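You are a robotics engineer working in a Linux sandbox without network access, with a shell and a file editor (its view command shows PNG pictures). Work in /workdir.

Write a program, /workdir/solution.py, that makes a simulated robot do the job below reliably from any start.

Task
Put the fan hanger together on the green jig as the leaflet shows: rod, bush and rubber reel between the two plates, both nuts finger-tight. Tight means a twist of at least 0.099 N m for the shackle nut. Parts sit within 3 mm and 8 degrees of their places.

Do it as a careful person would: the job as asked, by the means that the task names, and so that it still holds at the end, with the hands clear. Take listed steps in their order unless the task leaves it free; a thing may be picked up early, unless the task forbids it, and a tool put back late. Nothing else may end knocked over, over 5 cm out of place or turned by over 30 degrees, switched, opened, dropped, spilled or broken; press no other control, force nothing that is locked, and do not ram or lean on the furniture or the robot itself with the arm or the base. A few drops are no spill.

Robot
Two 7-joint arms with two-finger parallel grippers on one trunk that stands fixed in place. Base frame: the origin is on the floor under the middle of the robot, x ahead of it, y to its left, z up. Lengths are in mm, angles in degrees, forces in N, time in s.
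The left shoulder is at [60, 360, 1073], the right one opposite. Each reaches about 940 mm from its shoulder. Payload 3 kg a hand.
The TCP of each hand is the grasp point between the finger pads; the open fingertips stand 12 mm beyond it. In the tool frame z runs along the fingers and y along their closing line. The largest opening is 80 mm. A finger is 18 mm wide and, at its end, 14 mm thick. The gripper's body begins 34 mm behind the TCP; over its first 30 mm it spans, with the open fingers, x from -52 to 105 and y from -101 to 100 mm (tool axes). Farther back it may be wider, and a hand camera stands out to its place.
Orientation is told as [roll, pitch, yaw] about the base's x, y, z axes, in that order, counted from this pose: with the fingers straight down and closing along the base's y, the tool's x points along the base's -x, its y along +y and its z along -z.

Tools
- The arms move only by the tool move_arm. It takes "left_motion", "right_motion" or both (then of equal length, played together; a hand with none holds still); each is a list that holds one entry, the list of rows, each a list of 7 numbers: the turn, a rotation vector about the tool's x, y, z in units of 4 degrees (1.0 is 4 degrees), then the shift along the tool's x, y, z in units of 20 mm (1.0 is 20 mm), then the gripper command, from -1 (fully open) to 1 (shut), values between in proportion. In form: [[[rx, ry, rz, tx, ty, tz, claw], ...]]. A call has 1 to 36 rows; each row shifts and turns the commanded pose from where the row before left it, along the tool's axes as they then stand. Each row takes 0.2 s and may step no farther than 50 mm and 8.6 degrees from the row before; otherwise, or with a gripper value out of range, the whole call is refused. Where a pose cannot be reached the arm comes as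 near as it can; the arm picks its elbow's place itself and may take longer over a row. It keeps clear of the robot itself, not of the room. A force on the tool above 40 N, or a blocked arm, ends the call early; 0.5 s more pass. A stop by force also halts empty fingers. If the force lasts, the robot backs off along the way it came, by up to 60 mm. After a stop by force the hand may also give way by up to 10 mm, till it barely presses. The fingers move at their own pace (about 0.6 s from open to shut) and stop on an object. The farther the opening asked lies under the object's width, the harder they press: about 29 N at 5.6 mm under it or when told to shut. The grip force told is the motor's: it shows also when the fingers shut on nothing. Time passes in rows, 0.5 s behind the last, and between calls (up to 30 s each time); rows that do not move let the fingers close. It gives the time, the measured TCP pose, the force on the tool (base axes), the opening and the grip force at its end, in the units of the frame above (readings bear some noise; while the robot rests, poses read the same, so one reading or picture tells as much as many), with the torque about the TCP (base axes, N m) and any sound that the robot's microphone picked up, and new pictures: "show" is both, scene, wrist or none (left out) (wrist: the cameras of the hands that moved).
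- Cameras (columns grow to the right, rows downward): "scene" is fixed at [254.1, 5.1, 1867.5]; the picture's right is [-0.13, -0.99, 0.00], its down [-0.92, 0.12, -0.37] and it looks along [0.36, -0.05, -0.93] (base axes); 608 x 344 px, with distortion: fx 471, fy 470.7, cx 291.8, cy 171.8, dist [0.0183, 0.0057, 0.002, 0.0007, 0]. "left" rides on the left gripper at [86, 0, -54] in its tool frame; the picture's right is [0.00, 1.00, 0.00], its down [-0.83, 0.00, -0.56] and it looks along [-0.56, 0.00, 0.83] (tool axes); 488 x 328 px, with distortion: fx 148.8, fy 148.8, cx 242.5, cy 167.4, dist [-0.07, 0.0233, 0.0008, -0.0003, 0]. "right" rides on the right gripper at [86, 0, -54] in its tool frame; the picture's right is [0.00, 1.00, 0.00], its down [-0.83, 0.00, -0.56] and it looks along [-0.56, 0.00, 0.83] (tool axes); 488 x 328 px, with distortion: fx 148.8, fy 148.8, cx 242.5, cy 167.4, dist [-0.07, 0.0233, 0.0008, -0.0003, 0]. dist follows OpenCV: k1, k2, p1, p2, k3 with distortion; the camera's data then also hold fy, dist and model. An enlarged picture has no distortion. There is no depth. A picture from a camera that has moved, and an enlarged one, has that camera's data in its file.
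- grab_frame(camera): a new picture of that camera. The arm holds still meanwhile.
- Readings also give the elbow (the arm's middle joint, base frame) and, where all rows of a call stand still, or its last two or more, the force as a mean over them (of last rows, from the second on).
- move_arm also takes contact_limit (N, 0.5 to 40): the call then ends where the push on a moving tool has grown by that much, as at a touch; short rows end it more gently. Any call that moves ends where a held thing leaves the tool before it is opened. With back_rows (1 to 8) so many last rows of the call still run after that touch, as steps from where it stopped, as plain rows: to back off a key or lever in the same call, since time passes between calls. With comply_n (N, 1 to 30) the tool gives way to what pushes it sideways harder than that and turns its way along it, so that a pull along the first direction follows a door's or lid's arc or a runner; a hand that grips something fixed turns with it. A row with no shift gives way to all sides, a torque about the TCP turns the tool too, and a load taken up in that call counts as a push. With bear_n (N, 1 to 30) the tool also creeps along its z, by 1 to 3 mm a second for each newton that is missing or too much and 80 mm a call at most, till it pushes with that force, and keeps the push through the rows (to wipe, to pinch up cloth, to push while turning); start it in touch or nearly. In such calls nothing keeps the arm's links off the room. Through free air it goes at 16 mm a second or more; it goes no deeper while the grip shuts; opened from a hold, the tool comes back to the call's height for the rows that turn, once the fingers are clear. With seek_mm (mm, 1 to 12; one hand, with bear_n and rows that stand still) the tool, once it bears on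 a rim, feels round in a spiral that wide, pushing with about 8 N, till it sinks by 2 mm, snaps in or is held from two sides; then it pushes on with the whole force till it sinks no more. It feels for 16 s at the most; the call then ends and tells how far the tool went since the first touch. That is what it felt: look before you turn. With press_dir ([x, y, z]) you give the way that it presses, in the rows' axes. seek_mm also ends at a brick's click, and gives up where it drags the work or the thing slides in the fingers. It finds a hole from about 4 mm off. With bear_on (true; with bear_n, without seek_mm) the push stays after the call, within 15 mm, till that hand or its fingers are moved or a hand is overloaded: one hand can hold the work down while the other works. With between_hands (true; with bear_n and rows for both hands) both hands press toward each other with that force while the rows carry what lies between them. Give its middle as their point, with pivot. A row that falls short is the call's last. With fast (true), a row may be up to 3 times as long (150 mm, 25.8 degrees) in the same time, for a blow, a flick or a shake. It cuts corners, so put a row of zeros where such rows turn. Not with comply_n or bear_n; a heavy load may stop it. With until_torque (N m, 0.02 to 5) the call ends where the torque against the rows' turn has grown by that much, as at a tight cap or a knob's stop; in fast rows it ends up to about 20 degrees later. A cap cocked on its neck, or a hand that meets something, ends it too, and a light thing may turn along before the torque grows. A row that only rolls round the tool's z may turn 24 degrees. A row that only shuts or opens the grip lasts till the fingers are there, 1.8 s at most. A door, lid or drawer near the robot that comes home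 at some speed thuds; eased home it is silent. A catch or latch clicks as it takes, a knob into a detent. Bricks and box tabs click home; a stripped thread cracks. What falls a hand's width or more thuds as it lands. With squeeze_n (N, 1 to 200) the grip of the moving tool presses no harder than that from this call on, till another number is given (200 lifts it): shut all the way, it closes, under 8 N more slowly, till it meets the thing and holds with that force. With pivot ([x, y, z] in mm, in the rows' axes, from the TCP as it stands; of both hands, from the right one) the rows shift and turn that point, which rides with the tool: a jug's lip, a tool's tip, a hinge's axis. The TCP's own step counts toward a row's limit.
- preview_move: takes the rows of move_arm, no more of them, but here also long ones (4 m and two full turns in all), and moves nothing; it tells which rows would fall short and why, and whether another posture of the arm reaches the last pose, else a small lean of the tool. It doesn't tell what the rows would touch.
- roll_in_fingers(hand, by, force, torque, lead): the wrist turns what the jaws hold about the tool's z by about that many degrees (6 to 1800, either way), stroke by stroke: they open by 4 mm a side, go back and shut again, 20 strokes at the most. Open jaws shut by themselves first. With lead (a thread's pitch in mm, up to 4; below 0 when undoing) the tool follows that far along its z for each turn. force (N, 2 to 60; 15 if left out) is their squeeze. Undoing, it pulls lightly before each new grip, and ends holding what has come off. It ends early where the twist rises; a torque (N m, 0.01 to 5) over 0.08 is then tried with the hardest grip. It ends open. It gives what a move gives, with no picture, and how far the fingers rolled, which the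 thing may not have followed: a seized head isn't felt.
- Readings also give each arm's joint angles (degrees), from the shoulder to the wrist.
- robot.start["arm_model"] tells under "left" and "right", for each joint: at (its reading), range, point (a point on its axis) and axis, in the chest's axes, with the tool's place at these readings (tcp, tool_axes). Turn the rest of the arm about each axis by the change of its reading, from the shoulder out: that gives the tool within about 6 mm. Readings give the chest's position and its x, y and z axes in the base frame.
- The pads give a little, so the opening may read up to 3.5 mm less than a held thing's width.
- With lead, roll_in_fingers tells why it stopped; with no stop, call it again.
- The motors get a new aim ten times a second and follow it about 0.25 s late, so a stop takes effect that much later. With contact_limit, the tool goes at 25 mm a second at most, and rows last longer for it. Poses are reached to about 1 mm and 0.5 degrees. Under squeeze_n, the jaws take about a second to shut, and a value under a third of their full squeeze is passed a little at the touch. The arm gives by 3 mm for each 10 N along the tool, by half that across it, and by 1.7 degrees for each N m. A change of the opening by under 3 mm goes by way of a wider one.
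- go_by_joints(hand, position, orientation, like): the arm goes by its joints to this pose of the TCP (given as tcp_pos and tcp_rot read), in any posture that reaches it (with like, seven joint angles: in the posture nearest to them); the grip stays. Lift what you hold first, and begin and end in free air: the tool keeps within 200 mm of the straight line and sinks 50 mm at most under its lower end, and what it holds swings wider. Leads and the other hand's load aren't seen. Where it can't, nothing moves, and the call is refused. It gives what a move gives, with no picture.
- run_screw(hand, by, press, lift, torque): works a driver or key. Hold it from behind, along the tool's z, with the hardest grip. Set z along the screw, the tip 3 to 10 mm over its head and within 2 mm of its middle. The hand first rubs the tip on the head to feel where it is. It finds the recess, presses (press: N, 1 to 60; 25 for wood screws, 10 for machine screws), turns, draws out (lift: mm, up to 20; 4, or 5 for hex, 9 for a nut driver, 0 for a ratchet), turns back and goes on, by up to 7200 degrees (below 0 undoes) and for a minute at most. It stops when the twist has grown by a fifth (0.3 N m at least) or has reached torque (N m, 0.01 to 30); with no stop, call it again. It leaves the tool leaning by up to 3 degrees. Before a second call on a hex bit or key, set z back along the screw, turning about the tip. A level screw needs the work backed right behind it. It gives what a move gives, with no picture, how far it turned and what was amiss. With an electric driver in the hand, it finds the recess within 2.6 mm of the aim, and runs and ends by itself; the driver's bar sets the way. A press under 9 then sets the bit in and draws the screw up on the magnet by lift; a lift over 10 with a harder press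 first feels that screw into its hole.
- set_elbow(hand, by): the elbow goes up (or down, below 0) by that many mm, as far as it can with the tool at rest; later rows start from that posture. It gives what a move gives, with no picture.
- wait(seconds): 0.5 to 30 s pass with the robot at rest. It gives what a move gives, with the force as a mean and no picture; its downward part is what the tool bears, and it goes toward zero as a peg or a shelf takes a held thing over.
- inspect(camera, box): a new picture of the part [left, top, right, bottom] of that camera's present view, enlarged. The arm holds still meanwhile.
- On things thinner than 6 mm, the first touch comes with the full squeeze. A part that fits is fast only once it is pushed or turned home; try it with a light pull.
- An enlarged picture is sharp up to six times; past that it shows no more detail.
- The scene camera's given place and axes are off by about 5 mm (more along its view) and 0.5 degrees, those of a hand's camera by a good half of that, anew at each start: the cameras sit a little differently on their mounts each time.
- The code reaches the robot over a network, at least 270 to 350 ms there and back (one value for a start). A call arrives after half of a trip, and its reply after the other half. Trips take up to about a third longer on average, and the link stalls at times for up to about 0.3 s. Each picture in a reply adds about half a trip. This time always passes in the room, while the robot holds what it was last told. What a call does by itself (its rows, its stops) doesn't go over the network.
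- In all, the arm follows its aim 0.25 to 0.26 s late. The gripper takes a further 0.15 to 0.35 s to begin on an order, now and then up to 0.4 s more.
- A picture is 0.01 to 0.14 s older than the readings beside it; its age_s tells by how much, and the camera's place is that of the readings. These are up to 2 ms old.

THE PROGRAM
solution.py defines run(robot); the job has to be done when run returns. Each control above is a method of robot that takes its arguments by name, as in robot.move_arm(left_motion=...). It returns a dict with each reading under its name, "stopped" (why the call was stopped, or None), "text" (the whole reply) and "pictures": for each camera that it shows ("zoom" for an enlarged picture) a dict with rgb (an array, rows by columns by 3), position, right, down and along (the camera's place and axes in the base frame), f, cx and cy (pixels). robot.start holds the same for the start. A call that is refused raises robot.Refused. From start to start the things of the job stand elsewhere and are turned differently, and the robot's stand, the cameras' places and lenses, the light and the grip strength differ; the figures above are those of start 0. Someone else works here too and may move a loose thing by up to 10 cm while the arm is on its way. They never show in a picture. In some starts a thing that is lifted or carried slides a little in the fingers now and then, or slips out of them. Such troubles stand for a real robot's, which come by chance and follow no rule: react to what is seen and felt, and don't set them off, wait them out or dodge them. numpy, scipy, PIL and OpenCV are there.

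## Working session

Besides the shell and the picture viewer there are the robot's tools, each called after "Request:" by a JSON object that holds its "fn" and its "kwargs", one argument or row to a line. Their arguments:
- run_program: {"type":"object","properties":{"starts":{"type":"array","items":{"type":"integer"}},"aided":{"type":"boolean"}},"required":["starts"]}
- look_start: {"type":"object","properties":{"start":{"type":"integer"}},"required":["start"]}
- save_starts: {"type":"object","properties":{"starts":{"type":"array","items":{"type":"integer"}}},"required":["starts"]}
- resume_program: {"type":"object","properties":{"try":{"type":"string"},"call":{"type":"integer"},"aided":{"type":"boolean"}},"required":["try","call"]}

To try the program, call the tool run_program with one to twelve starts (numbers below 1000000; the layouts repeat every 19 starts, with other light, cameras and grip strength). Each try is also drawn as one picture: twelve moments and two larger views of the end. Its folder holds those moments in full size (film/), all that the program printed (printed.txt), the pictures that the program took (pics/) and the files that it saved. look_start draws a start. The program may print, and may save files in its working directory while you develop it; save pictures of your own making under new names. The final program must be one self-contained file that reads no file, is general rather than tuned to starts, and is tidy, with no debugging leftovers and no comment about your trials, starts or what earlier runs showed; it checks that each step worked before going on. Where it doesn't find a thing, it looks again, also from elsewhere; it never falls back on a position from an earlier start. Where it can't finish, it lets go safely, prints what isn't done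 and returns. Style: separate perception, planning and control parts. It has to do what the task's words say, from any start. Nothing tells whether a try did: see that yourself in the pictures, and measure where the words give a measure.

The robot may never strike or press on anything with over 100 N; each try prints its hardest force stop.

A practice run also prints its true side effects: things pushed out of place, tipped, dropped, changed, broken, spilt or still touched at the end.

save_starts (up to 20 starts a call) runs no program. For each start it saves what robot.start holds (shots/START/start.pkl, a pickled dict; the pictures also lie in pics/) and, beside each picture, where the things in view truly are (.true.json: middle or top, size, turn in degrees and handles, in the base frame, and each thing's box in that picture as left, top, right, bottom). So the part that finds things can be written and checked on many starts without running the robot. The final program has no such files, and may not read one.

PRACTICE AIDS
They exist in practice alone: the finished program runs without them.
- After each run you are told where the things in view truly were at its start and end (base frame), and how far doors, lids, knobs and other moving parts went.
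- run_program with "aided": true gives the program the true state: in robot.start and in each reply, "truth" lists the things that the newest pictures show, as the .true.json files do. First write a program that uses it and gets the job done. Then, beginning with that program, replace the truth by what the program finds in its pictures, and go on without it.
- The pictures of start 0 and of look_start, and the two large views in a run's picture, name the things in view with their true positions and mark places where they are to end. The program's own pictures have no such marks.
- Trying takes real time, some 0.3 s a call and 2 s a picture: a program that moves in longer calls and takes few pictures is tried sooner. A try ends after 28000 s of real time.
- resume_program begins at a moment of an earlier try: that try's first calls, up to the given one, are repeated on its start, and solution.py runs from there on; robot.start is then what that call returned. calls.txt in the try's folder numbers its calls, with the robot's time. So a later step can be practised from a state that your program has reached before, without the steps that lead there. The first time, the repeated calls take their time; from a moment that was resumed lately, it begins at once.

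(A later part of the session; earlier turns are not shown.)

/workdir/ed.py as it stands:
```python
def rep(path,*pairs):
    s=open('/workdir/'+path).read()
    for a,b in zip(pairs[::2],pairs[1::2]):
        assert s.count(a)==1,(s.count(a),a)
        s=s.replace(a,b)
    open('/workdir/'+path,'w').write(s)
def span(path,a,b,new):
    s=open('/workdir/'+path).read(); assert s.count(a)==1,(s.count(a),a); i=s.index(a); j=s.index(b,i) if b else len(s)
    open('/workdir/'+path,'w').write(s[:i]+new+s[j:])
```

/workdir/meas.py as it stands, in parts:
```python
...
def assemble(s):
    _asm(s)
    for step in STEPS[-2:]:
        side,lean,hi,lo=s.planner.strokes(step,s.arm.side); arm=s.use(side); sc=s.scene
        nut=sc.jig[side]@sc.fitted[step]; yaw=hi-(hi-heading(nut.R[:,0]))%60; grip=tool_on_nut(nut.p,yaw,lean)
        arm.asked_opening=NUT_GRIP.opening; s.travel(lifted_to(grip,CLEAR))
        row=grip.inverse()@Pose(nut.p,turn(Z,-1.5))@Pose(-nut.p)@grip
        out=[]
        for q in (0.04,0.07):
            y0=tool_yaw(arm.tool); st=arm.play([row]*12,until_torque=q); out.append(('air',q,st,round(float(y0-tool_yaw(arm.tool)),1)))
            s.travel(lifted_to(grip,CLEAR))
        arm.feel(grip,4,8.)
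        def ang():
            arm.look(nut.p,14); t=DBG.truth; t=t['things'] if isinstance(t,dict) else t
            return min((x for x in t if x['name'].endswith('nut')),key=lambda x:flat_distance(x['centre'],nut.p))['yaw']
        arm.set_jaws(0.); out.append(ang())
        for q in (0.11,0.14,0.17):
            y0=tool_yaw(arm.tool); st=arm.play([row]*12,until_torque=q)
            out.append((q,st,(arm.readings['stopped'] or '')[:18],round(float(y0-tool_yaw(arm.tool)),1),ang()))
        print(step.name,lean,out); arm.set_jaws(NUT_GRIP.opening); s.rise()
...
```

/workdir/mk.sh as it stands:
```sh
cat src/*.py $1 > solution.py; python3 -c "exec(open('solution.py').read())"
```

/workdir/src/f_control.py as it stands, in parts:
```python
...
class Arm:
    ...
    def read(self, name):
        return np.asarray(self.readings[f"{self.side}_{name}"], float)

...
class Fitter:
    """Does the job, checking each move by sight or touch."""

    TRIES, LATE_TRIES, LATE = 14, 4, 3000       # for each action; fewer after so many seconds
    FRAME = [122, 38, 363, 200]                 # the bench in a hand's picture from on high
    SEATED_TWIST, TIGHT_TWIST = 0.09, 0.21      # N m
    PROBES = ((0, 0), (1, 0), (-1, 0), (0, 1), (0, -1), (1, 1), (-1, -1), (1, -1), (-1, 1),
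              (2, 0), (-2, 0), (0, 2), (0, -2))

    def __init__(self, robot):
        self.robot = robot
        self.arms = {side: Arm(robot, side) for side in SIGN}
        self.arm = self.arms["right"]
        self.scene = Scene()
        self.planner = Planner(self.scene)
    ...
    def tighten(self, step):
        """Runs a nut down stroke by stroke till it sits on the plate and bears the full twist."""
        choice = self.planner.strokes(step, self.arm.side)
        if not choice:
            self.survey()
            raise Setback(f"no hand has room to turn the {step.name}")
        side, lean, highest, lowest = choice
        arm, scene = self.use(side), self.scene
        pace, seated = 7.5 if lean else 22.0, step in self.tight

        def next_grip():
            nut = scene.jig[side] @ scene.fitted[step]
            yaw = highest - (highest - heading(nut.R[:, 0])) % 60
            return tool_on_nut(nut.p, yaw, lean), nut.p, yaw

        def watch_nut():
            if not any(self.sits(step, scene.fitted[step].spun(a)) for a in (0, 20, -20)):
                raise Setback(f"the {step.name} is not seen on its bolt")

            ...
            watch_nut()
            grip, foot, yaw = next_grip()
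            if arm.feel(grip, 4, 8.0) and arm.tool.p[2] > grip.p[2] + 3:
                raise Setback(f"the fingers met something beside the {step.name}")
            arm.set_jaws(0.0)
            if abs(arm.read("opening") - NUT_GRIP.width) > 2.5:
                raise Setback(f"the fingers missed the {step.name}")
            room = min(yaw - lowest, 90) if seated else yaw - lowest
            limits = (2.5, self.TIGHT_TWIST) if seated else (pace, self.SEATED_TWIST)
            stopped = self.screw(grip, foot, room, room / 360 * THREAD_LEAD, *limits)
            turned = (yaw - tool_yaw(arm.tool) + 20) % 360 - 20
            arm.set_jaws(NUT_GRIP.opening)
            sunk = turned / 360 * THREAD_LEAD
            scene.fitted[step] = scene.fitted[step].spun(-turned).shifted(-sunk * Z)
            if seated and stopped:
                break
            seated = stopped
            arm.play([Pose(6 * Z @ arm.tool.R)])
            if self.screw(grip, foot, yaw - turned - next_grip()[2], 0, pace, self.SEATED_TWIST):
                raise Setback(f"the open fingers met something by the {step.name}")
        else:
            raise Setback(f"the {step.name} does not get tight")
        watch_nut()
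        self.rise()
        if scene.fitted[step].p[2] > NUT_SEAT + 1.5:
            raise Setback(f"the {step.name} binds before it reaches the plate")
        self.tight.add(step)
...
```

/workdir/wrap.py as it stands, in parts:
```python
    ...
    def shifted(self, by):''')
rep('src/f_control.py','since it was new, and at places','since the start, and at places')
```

```bash
cd /workdir && cat > t50.py <<'E'
import glob,re,numpy as np
res={}
for f in sorted(glob.glob('runs/0[12]*/log.txt')):
    t=open(f).read()
    if 'TIGHTEN' not in t: continue
    parts=t.split('TIGHTEN')[1:]
    F=[float(m) for m in re.findall(r'grip 0\.0 1[23]\.\d+ (\d+\.\d+)',parts[0])]
    if not F: continue
    # seated strokes with no stop
    cam=len(re.findall(r'mv 36 .* o 1[234]\.\d $',t,flags=re.M))
    res[f.split('/')[1]]=(round(float(np.median(F)),1),cam)
v=sorted(res.items(),key=lambda kv:kv[1])
print(len(v)); print(*[f'{k[:3]}/{k[9:]}:{a}/{b}' for k,(a,b) in v])
E
python3 t50.py; grep -E " mv [0-9]+ .* o 1[234]" runs/028_start181/log.txt | sed -n 10,70p | sed -E 's/  */ /g; s/\[7[0-9., ]*\]//; s/\(left hand\).*//' | cut -c1-130
```

```text
77
028/181:19.9/116 018/10:20.1/0 019/107:20.2/0 022/124:20.9/0 022/137:21.0/0 021/124:21.1/0 021/128:21.1/0 022/134:21.9/0 018/15:22.1/0 024/140:22.2/0 026/153:22.2/0 017/2:23.7/0 026/170:23.8/0 021/133:23.9/0 023/146:24.0/0 024/150:24.0/0 026/190:24.0/0 018/5:24.9/0 020/116:25.0/0 020/120:25.0/0 022/126:25.9/0 018/11:26.0/0 017/7:26.9/0 026/165:26.9/0 022/135:27.0/0 017/14:28.0/0 022/136:28.0/0 021/125:28.1/0 021/127:28.8/0 021/129:28.9/0 017/0:29.0/0 027/175:29.0/0 018/1:29.8/0 026/166:29.9/0 020/115:30.0/0 026/156:30.0/0 020/114:30.2/0 020/113:30.9/0 023/141:31.1/0 018/18:31.9/0 028/183:31.9/0 024/139:32.0/0 019/101:32.1/0 026/191:32.1/0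 023/148:32.2/0 023/149:32.8/0 018/8:33.0/0 020/117:33.1/0 019/105:34.1/0 023/142:35.1/0 023/144:35.2/0 023/147:36.1/0 020/110:36.9/0 021/131:37.0/0 028/186:37.0/0 017/9:37.1/0 018/3:37.1/0 026/164:38.0/0 024/151:38.1/0 023/145:39.0/0 023/143:39.1/0 018/13:39.9/0 027/180:40.0/0 018/12:40.9/0 026/152:41.0/0 023/138:41.8/0 028/176:42.0/0 018/4:42.1/0 022/122:42.2/0 026/168:42.2/0 021/132:42.9/0 026/167:42.9/0 026/169:43.2/0 020/118:43.8/0 022/130:44.0/0 021/123:44.2/0 021/130:44.2/0
[268 569s p84] mv 36  [0.1, -0.2, -57.2] F [-0.2, 0.2, 0.8] [-0.04, 0.06, 0.12] o 13.3 
[269 570s p84] mv 1  [0.1, -0.2, -59.6] F [0.3, -0.5, -0.4] [-0.03, 0.02, 0.08] o 13.5 
[276 579s p85] mv 14  [-0.1, -0.1, 67.5] F [-0.7, 1.0, 0.1] [0.02, 0.03, 0.1] o 12.6 stopped in row 2 
[283 596s p86] mv 36  [-0.2, -0.1, -15.4] F [0.4, 0.2, -0.2] [-0.04, 0.01, 0.13] o 14.2 
[284 597s p86] mv 1  [-0.3, -0.1, -17.8] F [0.6, -0.3, -0.7] [0.0, -0.02, 0.05] o 13.9 
[291 605s p87] mv 12  [0.0, 0.0, 3.1] F [-0.3, 0.6, -0.1] [-0.09, 0.04, 0.07] o 13.2 stopped in row 3 
[298 623s p88] mv 36  [0.4, 0.3, -18.1] F [0.6, 3.7, 0.3] [0.04, 0.02, 0.05] o 14.4 
[299 624s p88] mv 1  [0.1, 0.1, -20.6] F [0.3, 3.8, 1.3] [0.01, 0.01, 0.09] o 14.4 
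[307 633s p90] mv 14  [-0.2, -0.1, 65.8] F [0.2, -0.4, 0.1] [-0.05, 0.05, 0.1] o 12.9 stopped in row 2 
[314 650s p91] mv 36  [0.1, -0.1, -18.4] F [-0.4, 3.4, 0.4] [0.02, -0.01, 0.09] o 14.0 
[315 651s p91] mv 1  [0.2, -0.1, -20.9] F [1.0, 2.6, -0.1] [0.0, -0.02, 0.04] o 14.3 
[323 660s p93] mv 13  [0.0, 0.0, 60.8] F [0.1, 1.2, 0.0] [0.03, 0.02, 0.09] o 13.2 stopped in row 2 
[330 676s p94] mv 36  [-0.1, 0.1, -20.6] F [-0.9, 0.8, -0.3] [-0.01, 0.01, 0.11] o 14.3 
[331 678s p94] mv 1  [-0.1, 0.1, -23.2] F [0.4, -0.1, -1.4] [-0.01, 0.01, 0.06] o 14.3 
[339 687s p96] mv 13  [-0.1, -0.2, 63.1] F [0.5, -1.2, 0.7] [-0.02, 0.01, 0.05] o 12.8 stopped in row 2 
[346 703s p97] mv 36  [-0.1, -0.2, -21.5] F [0.0, -1.3, 0.3] [-0.04, -0.06, 0.07] o 13.8 
[347 704s p97] mv 1  [-0.2, -0.1, -24.2] F [-1.6, -1.9, 0.3] [-0.05, 0.06, 0.06] o 14.2 
[355 714s p99] mv 13  [0.2, 0.1, 60.9] F [-0.1, -0.8, -0.3] [-0.05, -0.01, 0.08] o 12.8 stopped in row 2 
[362 730s p100] mv 36  [0.0, 0.2, -23.3] F [-0.3, 0.3, -0.4] [-0.01, 0.01, 0.06] o 14.3 
[363 731s p100] mv 1  [0.0, 0.2, -25.9] F [-0.6, -0.3, -0.3] [0.0, 0.01, 0.05] o 14.3 
[371 740s p102] mv 13  [-0.2, -0.3, 59.0] F [-0.2, -0.7, -0.7] [-0.01, 0.01, 0.12] o 13.0 stopped in row 2 
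[378 757s p103] mv 36  [0.1, 0.1, -24.3] F [0.7, 3.0, 0.5] [0.03, -0.01, 0.06] o 14.3 
[379 758s p103] mv 1  [0.1, 0.1, -26.9] F [0.6, 1.3, 0.7] [0.0, -0.03, 0.09] o 14.3 
[387 767s p105] mv 13  [0.1, -0.2, 59.4] F [-0.2, -1.9, 1.5] [-0.03, 0.01, 0.08] o 12.7 stopped in row 2 
[394 783s p106] mv 36  [-0.2, 0.0, -25.6] F [0.1, 0.6, -0.4] [0.01, 0.01, 0.07] o 14.0 
[395 784s p106] mv 1  [-0.3, 0.0, -28.2] F [-0.2, 0.0, -1.0] [-0.05, -0.01, 0.05] o 14.0 
[402 792s p107] mv 12  [-0.3, 0.3, -7.0] F [0.5, -0.4, 0.6] [-0.03, -0.02, 0.08] o 13.2 stopped in row 4 
[409 810s p108] mv 36  [-0.2, 0.0, -26.2] F [0.3, -0.3, 0.3] [-0.02, -0.01, 0.08] o 14.4 
[410 812s p108] mv 1  [-0.2, 0.0, -28.5] F [-1.3, 0.1, -0.1] [0.01, 0.0, 0.07] o 14.1 
[418 822s p110] mv 13  [0.1, -0.2, 56.4] F [-0.5, -1.1, 1.4] [-0.01, -0.01, 0.07] o 13.2 stopped in row 2 
[425 838s p111] mv 36  [-0.1, 0.0, -27.6] F [-0.1, 0.5, 0.2] [0.0, 0.0, 0.12] o 14.5 
[426 840s p111] mv 1  [-0.1, 0.0, -29.9] F [0.4, -0.7, 0.1] [-0.02, -0.05, 0.09] o 14.5 
[434 849s p113] mv 13  [0.1, -0.2, 54.2] F [0.2, -1.3, -1.0] [-0.02, -0.04, 0.11] o 13.2 stopped in row 2 
[441 866s p114] mv 36  [-0.3, 0.0, -29.1] F [0.1, 0.2, -0.4] [-0.01, 0.02, 0.09] o 14.2 
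[442 867s p114] mv 1  [0.0, -0.1, -31.2] F [0.1, -1.2, -0.9] [-0.02, 0.03, 0.1] o 14.2 
[450 876s p116] mv 13  [-0.1, 0.0, 53.2] F [0.1, 0.0, -0.1] [0.02, -0.02, 0.1] o 12.8 stopped in row 2 
[457 893s p117] mv 36  [-0.2, 0.1, -29.9] F [1.0, 3.3, 0.4] [0.02, -0.04, 0.12] o 14.6 
[458 894s p117] mv 1  [-0.1, 0.1, -32.4] F [-0.1, 1.2, 0.0] [0.06, 0.01, 0.08] o 14.6 
[465 902s p118] mv 12  [-0.1, -0.4, -11.8] F [-0.1, -0.4, -0.4] [-0.03, 0.0, 0.03] o 13.3 stopped in row 4 
[472 920s p119] mv 36  [0.1, -0.1, -31.1] F [0.9, 2.7, 0.2] [0.03, -0.02, 0.11] o 14.5 
[473 921s p119] mv 1  [0.1, 0.0, -33.7] F [-0.6, 3.1, 0.2] [0.01, 0.02, 0.04] o 14.5 
[480 930s p120] mv 11  [-0.1, 0.1, -10.5] F [-0.3, -1.4, -0.3] [-0.04, 0.0, 0.03] o 13.2 stopped in row 3 
[487 947s p121] mv 36  [0.2, 0.1, -30.9] F [-0.4, 0.3, 0.2] [-0.06, -0.04, 0.12] o 14.1 
[488 948s p121] mv 1  [0.1, 0.1, -33.5] F [0.2, 0.2, 0.7] [-0.03, 0.04, 0.1] o 14.1 
[495 958s p122] mv 14  [0.0, -0.3, 47.0] F [0.8, -1.1, -0.1] [0.0, 0.04, 0.07] o 13.3 stopped in row 3 
[502 975s p123] mv 36  [-0.2, 0.0, -31.6] F [0.1, 0.9, 0.1] [-0.03, 0.03, 0.09] o 14.1 
[503 976s p123] mv 1  [-0.2, 0.0, -34.1] F [-0.8, -1.3, -0.6] [-0.01, -0.05, 0.09] o 14.3 
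[510 985s p124] mv 12  [0.0, -0.2, -7.5] F [-0.9, -1.0, 0.4] [-0.03, 0.05, 0.14] o 12.7 stopped in row 4 
[517 1002s p125] mv 36  [0.3, -0.1, -33.1] F [0.1, 0.8, 0.6] [-0.01, 0.0, 0.07] o 14.4 
[518 1003s p125] mv 1  [0.2, -0.1, -35.7] F [-0.3, -0.3, 0.3] [-0.03, 0.0, 0.12] o 14.4 
[525 1012s p126] mv 11  [0.1, 0.1, -14.8] F [-0.1, 0.2, 0.7] [-0.03, 0.06, 0.1] o 13.3 stopped in row 3 
[532 1029s p127] mv 36  [0.0, 0.3, -33.1] F [-0.3, 0.2, -0.9] [-0.01, 0.02, 0.09] o 14.2 
[533 1030s p127] mv 1  [0.0, 0.3, -35.2] F [0.4, -1.1, -0.8] [0.0, 0.0, 0.07] o 14.4 
[541 1040s p129] mv 13  [0.1, -0.3, 48.7] F [0.5, 1.1, -0.1] [-0.02, -0.02, 0.08] o 13.3 stopped in row 2 
[548 1057s p130] mv 36  [0.1, -0.2, -34.4] F [1.7, 2.5, -0.5] [0.0, 0.0, 0.07] o 14.3 
[549 1058s p130] mv 1  [-0.1, -0.1, -36.9] F [0.6, 1.5, 1.0] [0.1, -0.06, 0.05] o 14.3 
[556 1067s p131] mv 11  [-0.1, 0.1, -17.5] F [-0.5, 0.9, 0.2] [0.02, -0.01, 0.07] o 13.7 stopped in row 4 
[563 1084s p132] mv 36  [0.0, -0.1, -34.5] F [1.1, 1.3, 0.3] [-0.05, 0.05, 0.08] o 14.4 
[564 1085s p132] mv 1  [0.0, -0.2, -36.9] F [0.9, -0.5, -0.2] [-0.01, -0.01, 0.05] o 14.4 
[571 1093s p133] mv 12  [0.4, -0.1, -17.2] F [-0.6, -1.0, 0.0] [-0.08, -0.01, 0.06] o 13.2 stopped in row 4 
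[578 1110s p134] mv 36  [-0.1, 0.2, -34.9] F [0.2, -0.1, -0.1] [-0.04, 0.0, 0.09] o 13.9 
```

```bash
cd /workdir && grep -n "NUT_GRIP\|THREAD_LEAD\|NUT_SEAT" src/[a-e]*.py; sed -n '/def strokes/,/^    def \|^$/p' src/e_planning.py; sed -n '/^def tool_on_nut/,/^$/p' src/e_planning.py; for r in 176 183 186; do grep -E "TIGHTEN|grew|grip 0.0 12" runs/028_start$r/log.txt | grep -B1 -E "grew" | sed -E 's/  */ /g; s/\[[0-9]{3}\.[0-9., -]*\]//; s/\((left|right) hand\).*//; s/jump.*//; s/F \[[^]]*\]//' | grep -v '^--' | head -12 | cut -c1-110; done
```

```text
src/b_parts.py:10:THREAD_LEAD = 1.25
src/b_parts.py:192:NUT_GRIP = NUT.grips[0]
src/b_parts.py:265:NUT_SEAT = POCKET_FLOOR + HEAD_HEIGHT + 2 * PLATE_THICKNESS + SPACER_HEIGHT
src/e_planning.py:341:        options, points = [], hand_points(NUT_GRIP.opening)
src/e_planning.py:344:            foot = self.scene.jig[side]([*step.place[:2], NUT_SEAT])
src/e_planning.py:358:    tool = Pose(foot + NUT_GRIP.hold, tool_axes(yaw, lean)) @ Pose(-2 * PAD * Z)
    def strokes(self, step, active):
        """The side, the lean and the range of the tool's yaw, highest first, for turning a nut."""
        options, points = [], hand_points(NUT_GRIP.opening)
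        for side in SIGN:
            terrain = self.terrain(side, without=step)
            foot = self.scene.jig[side]([*step.place[:2], NUT_SEAT])
            yaws = tool_yaw(upright_tool(side, foot, 0)) + np.arange(150, -151, -5)
            for lean in (0, 5, -5, 10, -10, 15, 20, 30):
                tools = [tool_on_nut(foot, yaw, lean) for yaw in yaws]
                runs, count = ndimage.label([terrain.crowding(arm_points(side, tool, points)) < 25
                                             and spare_reach(side, tool) > 3 for tool in tools])
                for run in (yaws[runs == k + 1] for k in range(count)):
                    options.append((np.ptp(run) - 6 * abs(lean) + 30 * (side == active),
                                    side, lean, run[0], run[-1]))
        return max((option for option in options if option[3] - option[4] >= 90), default=[0])[1:]

def tool_on_nut(foot, yaw, lean):
    """The tool on a nut that sits on its bolt, with the fingertips a little over the nut's foot."""
    tool = Pose(foot + NUT_GRIP.hold, tool_axes(yaw, lean)) @ Pose(-2 * PAD * Z)
    return lifted_to(tool, foot[2] + 2.5)
[273 581s p90] grip 0.0 12.1 42.8 
[274 583s p90] mv 11  [0.2, 0.1, -89.6]  [0.0, 0.05, -0.01] o 12.1 stopped in row 7 
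[280 591s p91] grip 0.0 12.2 41.7 
[281 595s p91] mv 36  [-0.1, -0.3, 13.0]  [0.02, -0.01, 0.04] o 12.2 stopped in row 9 
[357 729s p107] grip 0.0 12.3 41.4 
[358 732s p107] mv 14  [-0.2, 0.1, -157.6]  [-0.07, -0.01, 0.07] o 12.0 stopped in row 13 
[364 741s p108] grip 0.0 12.7 42.1 
[365 750s p108] mv 36  [0.0, 0.2, -25.0]  [0.03, -0.02, -0.08] o 12.7 stopped in row 21 
[373 763s p111] grip 0.0 12.6 41.7 
[374 764s p111] mv 36  [-0.2, -0.2, 72.6]  [-0.02, 0.01, -0.07] o 12.6 stopped in row 3 
[382 775s p114] grip 0.0 12.3 42.1 
[383 776s p114] mv 36  [0.0, 0.0, 31.3]  [-0.01, -0.02, -0.12] o 12.3 stopped in row 3 
[253 521s p82] grip 0.0 12.4 31.9 
[254 524s p82] mv 14  [-0.1, 0.0, 177.9]  [0.01, -0.01, 0.02] o 12.4 stopped in row 14 
[260 533s p83] grip 0.0 12.3 31.9 
[261 538s p83] mv 36  [-0.1, 0.2, 37.2]  [0.03, 0.03, 0.09] o 12.2 stopped in row 9 
[337 672s p99] grip 0.0 12.4 31.7 
[338 674s p99] mv 14  [0.1, 0.0, -34.6]  [-0.09, -0.04, 0.05] o 12.4 stopped in row 7 
[344 681s p100] grip 0.0 12.5 31.5 
[345 686s p100] mv 36  [0.2, 0.1, 6.3]  [0.0, -0.01, 0.0] o 12.5 stopped in row 9 
[353 696s p103] grip 0.0 12.6 31.4 
[354 698s p103] mv 36  [0.0, -0.4, 38.3]  [0.02, 0.02, -0.07] o 12.6 stopped in row 3 
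[362 709s p106] grip 0.0 12.7 31.7 
[363 713s p106] mv 36  [-0.3, 0.0, 42.9]  [0.0, -0.01, 0.02] o 12.6 stopped in row 12 
[263 556s p83] grip 0.0 12.6 36.9 
[264 559s p83] mv 11  [-0.1, 0.6, 165.1]  [-0.03, -0.02, -0.06] o 12.6 stopped in row 11 
[270 568s p84] grip 0.0 12.5 37.2 
[271 573s p84] mv 36  [-0.2, -0.1, 26.0]  [0.05, -0.05, 0.03] o 12.5 stopped in row 9 
[354 727s p101] grip 0.0 12.2 36.9 
[355 729s p101] mv 11  [0.2, 0.1, -89.7]  [0.01, 0.06, 0.02] o 12.2 stopped in row 7 
[361 737s p102] grip 0.0 12.6 37.3 
[362 745s p102] mv 36  [0.0, 0.0, -14.1]  [0.01, 0.01, 0.01] o 12.6 stopped in row 19 
[370 757s p105] grip 0.0 12.3 36.8 
[371 758s p105] mv 36  [0.3, 0.1, 27.2]  [-0.01, -0.04, 0.0] o 12.3 stopped in row 3 
[379 770s p108] grip 0.0 12.7 36.2 
[380 771s p108] mv 36  [0.1, -0.3, 42.1]  [0.0, 0.02, -0.03] o 12.7 stopped in row 3 
```

```bash
cd /workdir && python3 - <<'E'
from ed import *
rep('src/f_control.py',
'''    SEATED_TWIST, TIGHT_TWIST = 0.09, 0.21      # N m
''','''    SEATED_TWIST = 0.09                         # N m
    TIGHT_TWISTS = (0.13, 0.2)                  # N m, the least and the most
    TWIST_PER_GRIP = 0.0078                     # N m for each N, short of where the fingers slip
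''',
'''        pace, seated = 7.5 if lean else 22.0, step in self.tight
''','''        pace, seated, slips = 7.5 if lean else 22.0, step in self.tight, 0
''',
'''            limits = (2.5, self.TIGHT_TWIST) if seated else (pace, self.SEATED_TWIST)
''','''            limits = (2.5, tight_twist()) if seated else (pace, self.SEATED_TWIST)
''',
'''        def watch_nut():
''','''        def tight_twist():
            borne = self.TWIST_PER_GRIP * arm.read("finger_force") * 0.85 ** slips
            return float(np.clip(borne, *self.TIGHT_TWISTS))

        def watch_nut():
''',
'''                break
            seated = stopped
''','''                break
            seated, slips = stopped, slips + seated
''')
rep('meas.py','for q in (0.04,0.07):','for q in ():','(0.11,0.14,0.17)','(0.11,0.125,0.14)')
E
echo "Fitter.LATE=1300; Fitter.LATE_TRIES=1" > late.py
sh mk.sh "dbg.py meas.py late.py"
```

```text
(no output)
```

Request:
{"fn": "run_program", "kwargs": {
  "starts": [181,107,10,137],
  "aided": true
}}

```text
start 181: the program ran to its end; ended at 833 s after 422 calls; force stops 0; side effects: none; picture: runs/029_start181/film.png
truly, at the start (base frame, mm): white down rod middle [663.0, -99.0, 826.0], turned -87.0 degrees; shackle bolt middle [599.0, 7.0, 822.0], turned -19.0 degrees; shackle plate middle [686.0, 235.0, 817.0], turned -81.0 degrees; shackle bolt middle [747.0, -44.0, 827.0], turned -40.0 degrees; shackle plate middle [642.0, 228.0, 817.0], turned -81.0 degrees; brass reel bush middle [709.0, -266.0, 810.0], turned 3.0 degrees; rubber hanger reel middle [756.0, -288.0, 810.0], turned -103.0 degrees; shackle nut middle [722.0, 143.0, 804.0], turned 62.0 degrees; shackle nut middle [675.0, 130.0, 804.0], turned 59.0 degrees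; wooden parts board middle [685.0, 235.0, 808.0], turned -81.0 degrees; wooden rod rest middle [663.0, -99.0, 812.0], turned -87.0 degrees
truly, at the end (base frame, mm): white down rod middle [740.0, -104.0, 826.0], turned 90.0 degrees; shackle bolt middle [740.0, 50.0, 830.0], turned -37.0 degrees; shackle plate middle [740.0, 24.0, 838.0], turned -90.0 degrees; shackle bolt middle [740.0, -2.0, 830.0], turned -38.0 degrees; shackle plate middle [741.0, 24.0, 814.0], turned -90.0 degrees; brass reel bush middle [740.0, 51.0, 826.0], turned 128.0 degrees; rubber hanger reel middle [741.0, 51.0, 826.0], turned 29.0 degrees; shackle nut middle [740.0, -2.0, 844.0], turned -45.0 degrees; shackle nut middle [740.0, 50.0, 844.0], turned -25.0 degrees; hanger leaflet middle [775.0, -566.0, 933.0], turned -103.0 degrees
Trying again: the bush is not where it was seen
outer nut 0 [-24.0, (0.11, True, 'stopped in row 2 (', 0.6, -24.0), (0.125, True, 'stopped in row 2 (', 0.6, -25.0), (0.14, True, 'stopped in row 3 (', 0.8, -25.0)]
inner nut 0 [-44.0, (0.11, True, 'stopped in row 3 (', 0.9, -44.0), (0.125, True, 'stopped in row 2 (', 0.9, -44.0), (0.14, True, 'stopped in row 2 (', 1.0, -45.0)]
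The hanger is together and both nuts are tight.

start 107: the program ran to its end; ended at 843 s after 445 calls; force stops 0; side effects: none; picture: runs/029_start107/film.png
truly, at the start (base frame, mm): white down rod middle [660.0, -196.0, 826.0], turned -97.0 degrees; shackle bolt middle [596.0, -158.0, 822.0], turned -148.0 degrees; shackle plate middle [749.0, 202.0, 817.0], turned -73.0 degrees; shackle bolt middle [569.0, -7.0, 822.0], turned -146.0 degrees; shackle plate middle [707.0, 189.0, 817.0], turned -73.0 degrees; brass reel bush middle [611.0, -323.0, 810.0], turned 23.0 degrees; rubber hanger reel middle [757.0, -299.0, 810.0], turned 92.0 degrees; wooden rod rest middle [660.0, -196.0, 812.0], turned -97.0 degrees; wooden parts board middle [748.0, 202.0, 808.0], turned -73.0 degrees
truly, at the end (base frame, mm): white down rod middle [740.0, -154.0, 826.0], turned 90.0 degrees; shackle bolt middle [740.0, -52.0, 830.0], turned -158.0 degrees; shackle plate middle [740.0, -26.0, 838.0], turned -90.0 degrees; shackle bolt middle [740.0, 0.0, 830.0], turned -157.0 degrees; shackle plate middle [740.0, -26.0, 814.0], turned -89.0 degrees; brass reel bush middle [740.0, 0.0, 826.0], turned 37.0 degrees; rubber hanger reel middle [740.0, 0.0, 826.0], turned 161.0 degrees; shackle nut middle [740.0, -52.0, 844.0], turned 55.0 degrees; shackle nut middle [740.0, 0.0, 844.0], turned 115.0 degrees
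Trying again: the reel is not in the fingers
Trying again: the nut is not where it was seen
outer nut 0 [116.0, (0.11, True, 'stopped in row 3 (', 1.1, 116.0), (0.125, True, 'stopped in row 3 (', 0.4, 116.0), (0.14, True, 'stopped in row 3 (', 0.5, 115.0)]
inner nut 0 [57.0, (0.11, True, 'stopped in row 2 (', 0.2, 57.0), (0.125, True, 'stopped in row 3 (', 1.1, 56.0), (0.14, True, 'stopped in row 3 (', 0.8, 55.0)]
The hanger is together and both nuts are tight.

start 10: the program ran to its end; ended at 771 s after 410 calls; force stops 0; side effects: none; picture: runs/029_start10/film.png
truly, at the start (base frame, mm): white down rod middle [663.0, -99.0, 826.0], turned -87.0 degrees; shackle bolt middle [599.0, 7.0, 822.0], turned -19.0 degrees; shackle plate middle [686.0, 235.0, 817.0], turned -81.0 degrees; shackle bolt middle [747.0, -44.0, 827.0], turned -40.0 degrees; shackle plate middle [642.0, 228.0, 817.0], turned -81.0 degrees; brass reel bush middle [709.0, -266.0, 810.0], turned 3.0 degrees; rubber hanger reel middle [756.0, -288.0, 810.0], turned -103.0 degrees; shackle nut middle [722.0, 143.0, 804.0], turned 62.0 degrees; shackle nut middle [675.0, 130.0, 804.0], turned 59.0 degrees; wooden parts board middle [685.0, 235.0, 808.0], turned -81.0 degrees; wooden rod rest middle [663.0, -99.0, 812.0], turned -87.0 degrees; wound stator middle [948.0, 358.0, 879.0], turned 100.0 degrees; beige motor cover middle [953.0, 175.0, 817.0], turned 90.0 degrees; grey motor cover middle [948.0, 358.0, 818.0], turned 90.0 degrees; burnt stator middle [945.0, -215.0, 919.0], turned 90.0 degrees; scorched rotor ring middle [945.0, -215.0, 865.0], turned 110.0 degrees
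truly, at the end (base frame, mm): white down rod middle [740.0, -103.0, 826.0], turned 90.0 degrees; shackle bolt middle [740.0, 50.0, 830.0], turned -37.0 degrees; shackle plate middle [740.0, 25.0, 838.0], turned -91.0 degrees; shackle bolt middle [740.0, -2.0, 830.0], turned -38.0 degrees; shackle plate middle [740.0, 25.0, 814.0], turned -89.0 degrees; brass reel bush middle [740.0, 50.0, 826.0], turned -36.0 degrees; rubber hanger reel middle [740.0, 51.0, 826.0], turned -32.0 degrees; shackle nut middle [740.0, -2.0, 844.0], turned -2.0 degrees; shackle nut middle [740.0, 50.0, 844.0], turned 50.0 degrees; hanger leaflet middle [775.0, -566.0, 933.0], turned -103.0 degrees
outer nut 0 [53.0, (0.11, True, 'stopped in row 4 (', 2.5, 52.0), (0.125, True, 'stopped in row 3 (', 0.8, 51.0), (0.14, True, 'stopped in row 3 (', 1.1, 50.0)]
inner nut 0 [0.0, (0.11, True, 'stopped in row 2 (', 0.7, -1.0), (0.125, True, 'stopped in row 2 (', 0.6, -1.0), (0.14, True, 'stopped in row 3 (', 0.5, -2.0)]
The hanger is together and both nuts are tight.

start 137: the program ran to its end; ended at 1150 s after 591 calls; force stops 0; side effects: none; picture: runs/029_start137/film.png
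truly, at the start (base frame, mm): white down rod middle [651.0, -181.0, 826.0], turned -88.0 degrees; shackle bolt middle [872.0, 59.0, 822.0], turned -25.0 degrees; shackle plate middle [745.0, 175.0, 817.0], turned -122.0 degrees; shackle bolt middle [710.0, -73.0, 822.0], turned 5.0 degrees; shackle plate middle [707.0, 198.0, 817.0], turned -122.0 degrees; brass reel bush middle [812.0, -279.0, 810.0], turned 142.0 degrees; rubber hanger reel middle [714.0, -268.0, 810.0], turned -71.0 degrees; shackle nut middle [714.0, 46.0, 804.0], turned 110.0 degrees; shackle nut middle [636.0, -38.0, 804.0], turned -145.0 degrees; wooden rod rest middle [651.0, -181.0, 812.0], turned -88.0 degrees; wooden parts board middle [744.0, 175.0, 808.0], turned -122.0 degrees; burnt stator middle [995.0, -265.0, 919.0], turned 90.0 degrees; scorched rotor ring middle [995.0, -265.0, 865.0], turned 110.0 degrees; spent capacitor middle [955.0, -120.0, 827.0], turned -130.0 degrees
truly, at the end (base frame, mm): white down rod middle [790.0, -153.0, 826.0], turned 90.0 degrees; shackle bolt middle [790.0, -52.0, 830.0], turned -38.0 degrees; shackle plate middle [790.0, -25.0, 814.0], turned -89.0 degrees; shackle bolt middle [790.0, 0.0, 830.0], turned -37.0 degrees; shackle plate middle [789.0, -25.0, 838.0], turned -90.0 degrees; brass reel bush middle [790.0, 0.0, 826.0], turned 92.0 degrees; rubber hanger reel middle [790.0, 1.0, 826.0], turned -150.0 degrees; shackle nut middle [790.0, -52.0, 844.0], turned 160.0 degrees; shackle nut middle [790.0, 0.0, 844.0], turned 110.0 degrees
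outer nut -10 [112.0, (0.11, True, 'stopped in row 2 (', 1.0, 111.0), (0.125, True, 'stopped in row 3 (', 0.5, 110.0), (0.14, True, 'stopped in row 3 (', 1.2, 110.0)]
inner nut 0 [163.0, (0.11, True, 'stopped in row 3 (', 0.6, 162.0), (0.125, True, 'stopped in row 2 (', 1.2, 161.0), (0.14, True, 'stopped in row 3 (', 1.2, 160.0)]
The hanger is together and both nuts are tight.
```

```bash
cd /workdir && python3 t50.py | tr ' ' '\n' | grep 029/ | tr '\n' ' '; grep -h END runs/029_*/log.txt runs/028_*/log.txt; sh mk.sh && cp solution.py old/final_B.py && cp -r src old/src_029 && wc solution.py && awk 'length>100' solution.py | wc -l; grep -n -i "truth\|pickle\|open(\|debug\|practice\|trial" solution.py; grep -n "print(" solution.py; sed -n 1,40p solution.py; grep -n "#" solution.py | grep -v "=====\|# ----" | cut -c1-130
```

```text
029/181:19.9/0 029/10:20.0/0 029/107:20.0/0 029/137:21.0/0 [410 771s p121] END 1642.023865222931 84.752826274
[445 842s p137] END 1816.4316856861115 100.206714143
[591 1150s p147] END 2608.095043182373 91.441476711
[422 833s p128] END 1785.2246556282043 98.020272027
[424 841s p127] END 1091.3160078525543 101.916399714
[2110 3749s p419] END 6641.875361204147 114.57615591
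[404 777s p119] END 1009.4449274539948 79.339399525
[421 836s p121] END 1069.2024204730988 87.274547305
 2021 11367 95848 solution.py
0
1978:                print(f"Trying again: {setback}")
2014:            print(f"Giving up: {setback}")
2019:        print("Not done: " + ", ".join(undone))
2021:        print("The hanger is together and both nuts are tight.")
"""Puts the fan hanger together on the green jig, in the order of the leaflet.

The file has four parts: geometry, perception, planning and control.
Lengths are in mm, angles in degrees and forces in N, all in the robot's base frame.
"""
import itertools
from contextlib import suppress
from dataclasses import dataclass, replace
from functools import lru_cache

import cv2
import numpy as np
from scipy import ndimage
from scipy.spatial import KDTree
from scipy.spatial.transform import Rotation

# ======================================================================================
# Geometry: poses and the shapes of the parts
# ======================================================================================

X, Y, Z = np.eye(3)


def unit(v):
    return v / np.maximum(np.linalg.norm(v, axis=-1, keepdims=True), 1e-12)


def turn(axis, degrees):
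    return Rotation.from_rotvec(np.asarray(axis, float) * degrees, degrees=True).as_matrix()


def turn_vector(matrix):
    return Rotation.from_matrix(matrix).as_rotvec(degrees=True)


def wrap(angle, period=360.0):
    return (angle + period / 2) % period - period / 2


def heading(v):
18:# Geometry: poses and the shapes of the parts
180:BENCH = 800.0            # height of the bench top
181:PITCH = 52.0             # between the two bolts
182:JIG_TOP = 11.5           # the pocket block's top over the bench
188:PAD = 4.0                # the middle of the finger pads along the tool's z
189:PLAIN_END = 4.8          # how far a nut slides onto a bolt before the thread takes it
278:    hold: tuple               # the point between them
280:    play: float = 6.5         # between the part and each open pad
282:    swing: int = 0            # from the usual heading; at 90 they close on the part's ends
283:    slide: float = 0.0        # how far their middle stands beside the hold
302:    period: int = 360         # a turn about z that leaves it as it was
303:    rests: tuple = ()         # poses that it is laid out in, the usual one first
304:    tilts: tuple = ()         # how it may lie after a fall
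305:    focus: tuple = (0, 0, 0)  # the point to look at
306:    extent: float = 0.0       # and how much around it
307:    likeness: float = 0.8     # the share of its edges that tells it from other things
310:    sides: tuple = (0,)       # headings in its frame at which the hand's camera may stand
311:    overhang: float = -1.0    # how far the fingertips may reach under it
312:    settles: float = 30.0     # the tilt from which it safely falls back on its foot
313:    mouth: tuple = (0, 0, 0)  # the point that goes on or in first
370:KINDS = (ROD, PLATE, REEL, NUT, BUSH, BOLT)     # the easiest to tell first
377:    askew: bool = False       # it may lean on something, as after a fall
378:    parked: bool = False      # it has been put on a free spot
416:    place: tuple              # where the part is let go
417:    period: int               # a turn about z that fits as well
418:    entry: float              # the height at which its mouth meets its guide
419:    guides: tuple = ()        # the steps whose parts it goes over; none for a pocket
420:    play: float = 1.4         # how far off it may come down and still go in
446:# Perception: shapes are fitted to the edges in enlarged pictures of the hand cameras
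449:FAINT_EDGE = 0.02        # change of log brightness for each pixel that just counts as an edge
450:EDGE_ERROR = 0.3         # how far off a millimetre of edge may be seen
451:SEEN = 0.5               # the share of a part's edges that a close view has to show
967:        self.fitted = {}          # step: the pose of its part in the jig's frame
969:        self.laid_out = []        # the parts as they were first seen
970:        self.stands = []          # what they were laid out on
971:        self.mistaken = []        # parts that were not there on a close look
1034:# Planning: grasps and routes that the arms can reach and where the hands have room
1042:CLEAR = BENCH + 64       # what is this high passes over every part
1044:RELAY_COST = 25.0        # of setting a part down on the way and taking it anew
1224:        self.shunned = []         # (side, tool) of what was tried and went wrong
1393:# Control: the arms, and the job step by step
1418:        self.kind = self.grip = None      # what it holds, and how
1419:        self.gripped = self.held = None   # its pose in the tool's frame, at first and now
1523:    TRIES, LATE_TRIES, LATE = 14, 4, 3000       # for each action; fewer after so many seconds
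1524:    FRAME = [122, 38, 363, 200]                 # the bench in a hand's picture from on high
1525:    SEATED_TWIST = 0.09                         # N m
1526:    TIGHT_TWISTS = (0.13, 0.2)                  # N m, the least and the most
1527:    TWIST_PER_GRIP = 0.0078                     # N m for each N, short of where the fingers slip
1537:        self.bar = None           # the green thing that is taken for the jig
1540:        self.stations = []        # those of the first survey
1542:        self.sought = None        # the part being fetched, as it lay
```

Request:
{"fn": "run_program", "kwargs": {
  "starts": [202,203,204,205]
}}

```text
start 202: the program ran to its end; ended at 758 s after 372 calls; force stops 0; side effects: none; picture: runs/030_start202/film.png
truly, at the start (base frame, mm): white down rod middle [660.0, -196.0, 826.0], turned -97.0 degrees; shackle bolt middle [597.0, -158.0, 822.0], turned -148.0 degrees; shackle plate middle [749.0, 203.0, 817.0], turned -73.0 degrees; shackle bolt middle [569.0, -7.0, 822.0], turned -146.0 degrees; shackle plate middle [706.0, 189.0, 817.0], turned -73.0 degrees; brass reel bush middle [611.0, -323.0, 810.0], turned 23.0 degrees; rubber hanger reel middle [757.0, -298.0, 810.0], turned 92.0 degrees; shackle nut middle [691.0, -54.0, 804.0], turned 90.0 degrees; shackle nut middle [658.0, -29.0, 804.0], turned -144.0 degrees; wooden parts board middle [748.0, 202.0, 808.0], turned -73.0 degrees; wooden rod rest middle [660.0, -196.0, 812.0], turned -97.0 degrees; wound stator middle [948.0, 308.0, 879.0], turned 100.0 degrees; grey motor cover middle [948.0, 308.0, 818.0], turned 90.0 degrees; burnt stator middle [945.0, -265.0, 919.0], turned 90.0 degrees
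truly, at the end (base frame, mm): white down rod middle [740.0, -154.0, 826.0], turned 90.0 degrees; shackle bolt middle [740.0, -52.0, 830.0], turned -158.0 degrees; shackle plate middle [741.0, -26.0, 814.0], turned -90.0 degrees; shackle bolt middle [740.0, 0.0, 830.0], turned -158.0 degrees; shackle plate middle [740.0, -25.0, 838.0], turned -91.0 degrees; brass reel bush middle [740.0, 0.0, 826.0], turned 86.0 degrees; rubber hanger reel middle [740.0, 0.0, 826.0], turned -150.0 degrees; shackle nut middle [740.0, -52.0, 844.0], turned -54.0 degrees; shackle nut middle [740.0, 0.0, 844.0], turned 111.0 degrees
The hanger is together and both nuts are tight.

start 203: the program ran to its end; ended at 872 s after 423 calls; force stops 0; side effects: none; picture: runs/030_start203/film.png
truly, at the start (base frame, mm): white down rod middle [531.0, -54.0, 826.0], turned -92.0 degrees; shackle bolt middle [726.0, 258.0, 822.0], turned -96.0 degrees; shackle plate middle [575.0, 331.0, 817.0], turned -89.0 degrees; shackle bolt middle [640.0, 228.0, 822.0], turned -15.0 degrees; shackle plate middle [530.0, 331.0, 817.0], turned -89.0 degrees; brass reel bush middle [612.0, -173.0, 810.0], turned -84.0 degrees; rubber hanger reel middle [728.0, -171.0, 810.0], turned -90.0 degrees; shackle nut middle [663.0, 280.0, 804.0], turned 83.0 degrees; shackle nut middle [588.0, 138.0, 804.0], turned 65.0 degrees; burnt stator middle [895.0, -115.0, 919.0], turned 90.0 degrees; wooden parts board middle [573.0, 331.0, 808.0], turned -89.0 degrees; hanger leaflet middle [758.0, -464.0, 933.0], turned -104.0 degrees; wooden rod rest middle [531.0, -54.0, 812.0], turned -92.0 degrees; scorched rotor ring middle [895.0, -115.0, 865.0], turned 110.0 degrees; scorched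 rotor ring middle [895.0, -115.0, 839.0], turned 100.0 degrees; scorched rotor ring middle [895.0, -115.0, 813.0], turned 90.0 degrees
truly, at the end (base frame, mm): white down rod middle [690.0, -4.0, 826.0], turned -90.0 degrees; shackle bolt middle [690.0, 98.0, 830.0], turned -98.0 degrees; shackle plate middle [690.0, 125.0, 838.0], turned -90.0 degrees; shackle bolt middle [690.0, 150.0, 830.0], turned -37.0 degrees; shackle plate middle [690.0, 125.0, 814.0], turned -89.0 degrees; brass reel bush middle [690.0, 151.0, 826.0], turned -85.0 degrees; rubber hanger reel middle [690.0, 151.0, 826.0], turned 6.0 degrees; shackle nut middle [690.0, 98.0, 844.0], turned 73.0 degrees; shackle nut middle [690.0, 150.0, 844.0], turned 23.0 degrees; wooden parts board middle [573.0, 331.0, 808.0], turned -89.0 degrees; hanger leaflet middle [758.0, -464.0, 933.0], turned -104.0 degrees
Trying again: the nut is not in the fingers
Trying again: the nut is not where it was seen
The hanger is together and both nuts are tight.

start 204: the program ran to its end; ended at 776 s after 391 calls; force stops 0; side effects: none; picture: runs/030_start204/film.png
truly, at the start (base frame, mm): white down rod middle [704.0, -43.0, 826.0], turned -84.0 degrees; shackle bolt middle [808.0, 304.0, 822.0], turned -164.0 degrees; shackle plate middle [703.0, 287.0, 817.0], turned -94.0 degrees; shackle bolt middle [808.0, 193.0, 822.0], turned 34.0 degrees; shackle plate middle [659.0, 290.0, 817.0], turned -94.0 degrees; brass reel bush middle [650.0, -222.0, 810.0], turned -73.0 degrees; rubber hanger reel middle [806.0, -150.0, 810.0], turned -119.0 degrees; shackle nut middle [649.0, 68.0, 804.0], turned 56.0 degrees; shackle nut middle [674.0, 155.0, 804.0], turned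 114.0 degrees; wooden rod rest middle [704.0, -43.0, 812.0], turned -84.0 degrees; wooden parts board middle [702.0, 287.0, 808.0], turned -94.0 degrees; hanger leaflet middle [858.0, -464.0, 933.0], turned -104.0 degrees; burnt stator middle [995.0, -115.0, 919.0], turned 90.0 degrees; scorched rotor ring middle [995.0, -115.0, 865.0], turned 110.0 degrees; scorched rotor ring middle [995.0, -115.0, 839.0], turned 100.0 degrees; scorched rotor ring middle [995.0, -115.0, 813.0], turned 90.0 degrees
truly, at the end (base frame, mm): white down rod middle [790.0, -4.0, 826.0], turned -90.0 degrees; shackle bolt middle [790.0, 98.0, 830.0], turned -158.0 degrees; shackle plate middle [791.0, 124.0, 814.0], turned -89.0 degrees; shackle bolt middle [790.0, 150.0, 830.0], turned 22.0 degrees; shackle plate middle [789.0, 124.0, 838.0], turned -90.0 degrees; brass reel bush middle [790.0, 150.0, 826.0], turned -123.0 degrees; rubber hanger reel middle [790.0, 150.0, 826.0], turned -126.0 degrees; shackle nut middle [790.0, 150.0, 844.0], turned -10.0 degrees; shackle nut middle [790.0, 98.0, 844.0], turned 4.0 degrees
The hanger is together and both nuts are tight.

start 205: the program ran to its end; ended at 802 s after 399 calls; force stops 0; side effects: none; picture: runs/030_start205/film.png
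truly, at the start (base frame, mm): white down rod middle [558.0, -46.0, 826.0], turned -80.0 degrees; shackle bolt middle [565.0, 114.0, 822.0], turned 170.0 degrees; shackle plate middle [653.0, 249.0, 817.0], turned -94.0 degrees; shackle bolt middle [710.0, 104.0, 822.0], turned 38.0 degrees; shackle plate middle [608.0, 252.0, 817.0], turned -94.0 degrees; brass reel bush middle [629.0, -263.0, 810.0], turned 2.0 degrees; rubber hanger reel middle [696.0, -228.0, 810.0], turned -140.0 degrees; shackle nut middle [499.0, 58.0, 804.0], turned 1.0 degrees; shackle nut middle [474.0, 0.0, 804.0], turned 126.0 degrees; burnt stator middle [845.0, -165.0, 919.0], turned 90.0 degrees; wooden rod rest middle [558.0, -46.0, 812.0], turned -80.0 degrees; scorched rotor ring middle [845.0, -165.0, 865.0], turned 110.0 degrees; wooden parts board middle [652.0, 249.0, 808.0], turned -94.0 degrees; scorched rotor ring middle [845.0, -165.0, 839.0], turned 100.0 degrees; spent capacitor middle [805.0, -20.0, 827.0], turned -130.0 degrees; scorched rotor ring middle [845.0, -165.0, 813.0], turned 90.0 degrees
truly, at the end (base frame, mm): white down rod middle [640.0, -53.0, 826.0], turned -90.0 degrees; shackle bolt middle [640.0, 100.0, 830.0], turned 143.0 degrees; shackle plate middle [640.0, 75.0, 815.0], turned -89.0 degrees; shackle bolt middle [640.0, 48.0, 830.0], turned 22.0 degrees; shackle plate middle [639.0, 74.0, 838.0], turned -91.0 degrees; brass reel bush middle [639.0, 100.0, 826.0], turned 79.0 degrees; rubber hanger reel middle [639.0, 101.0, 826.0], turned -174.0 degrees; shackle nut middle [639.0, 48.0, 844.0], turned -97.0 degrees; shackle nut middle [639.0, 100.0, 844.0], turned 29.0 degrees; hanger leaflet middle [708.0, -514.0, 933.0], turned -104.0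 degrees
truly, parts that move: slate fan motor shaft turns from 0 (shut) to 360 (open) degrees: 0 at the start, 0 to 0 on the way, 0 at the end
Trying again: the bush is not where it was seen
The hanger is together and both nuts are tight.
```

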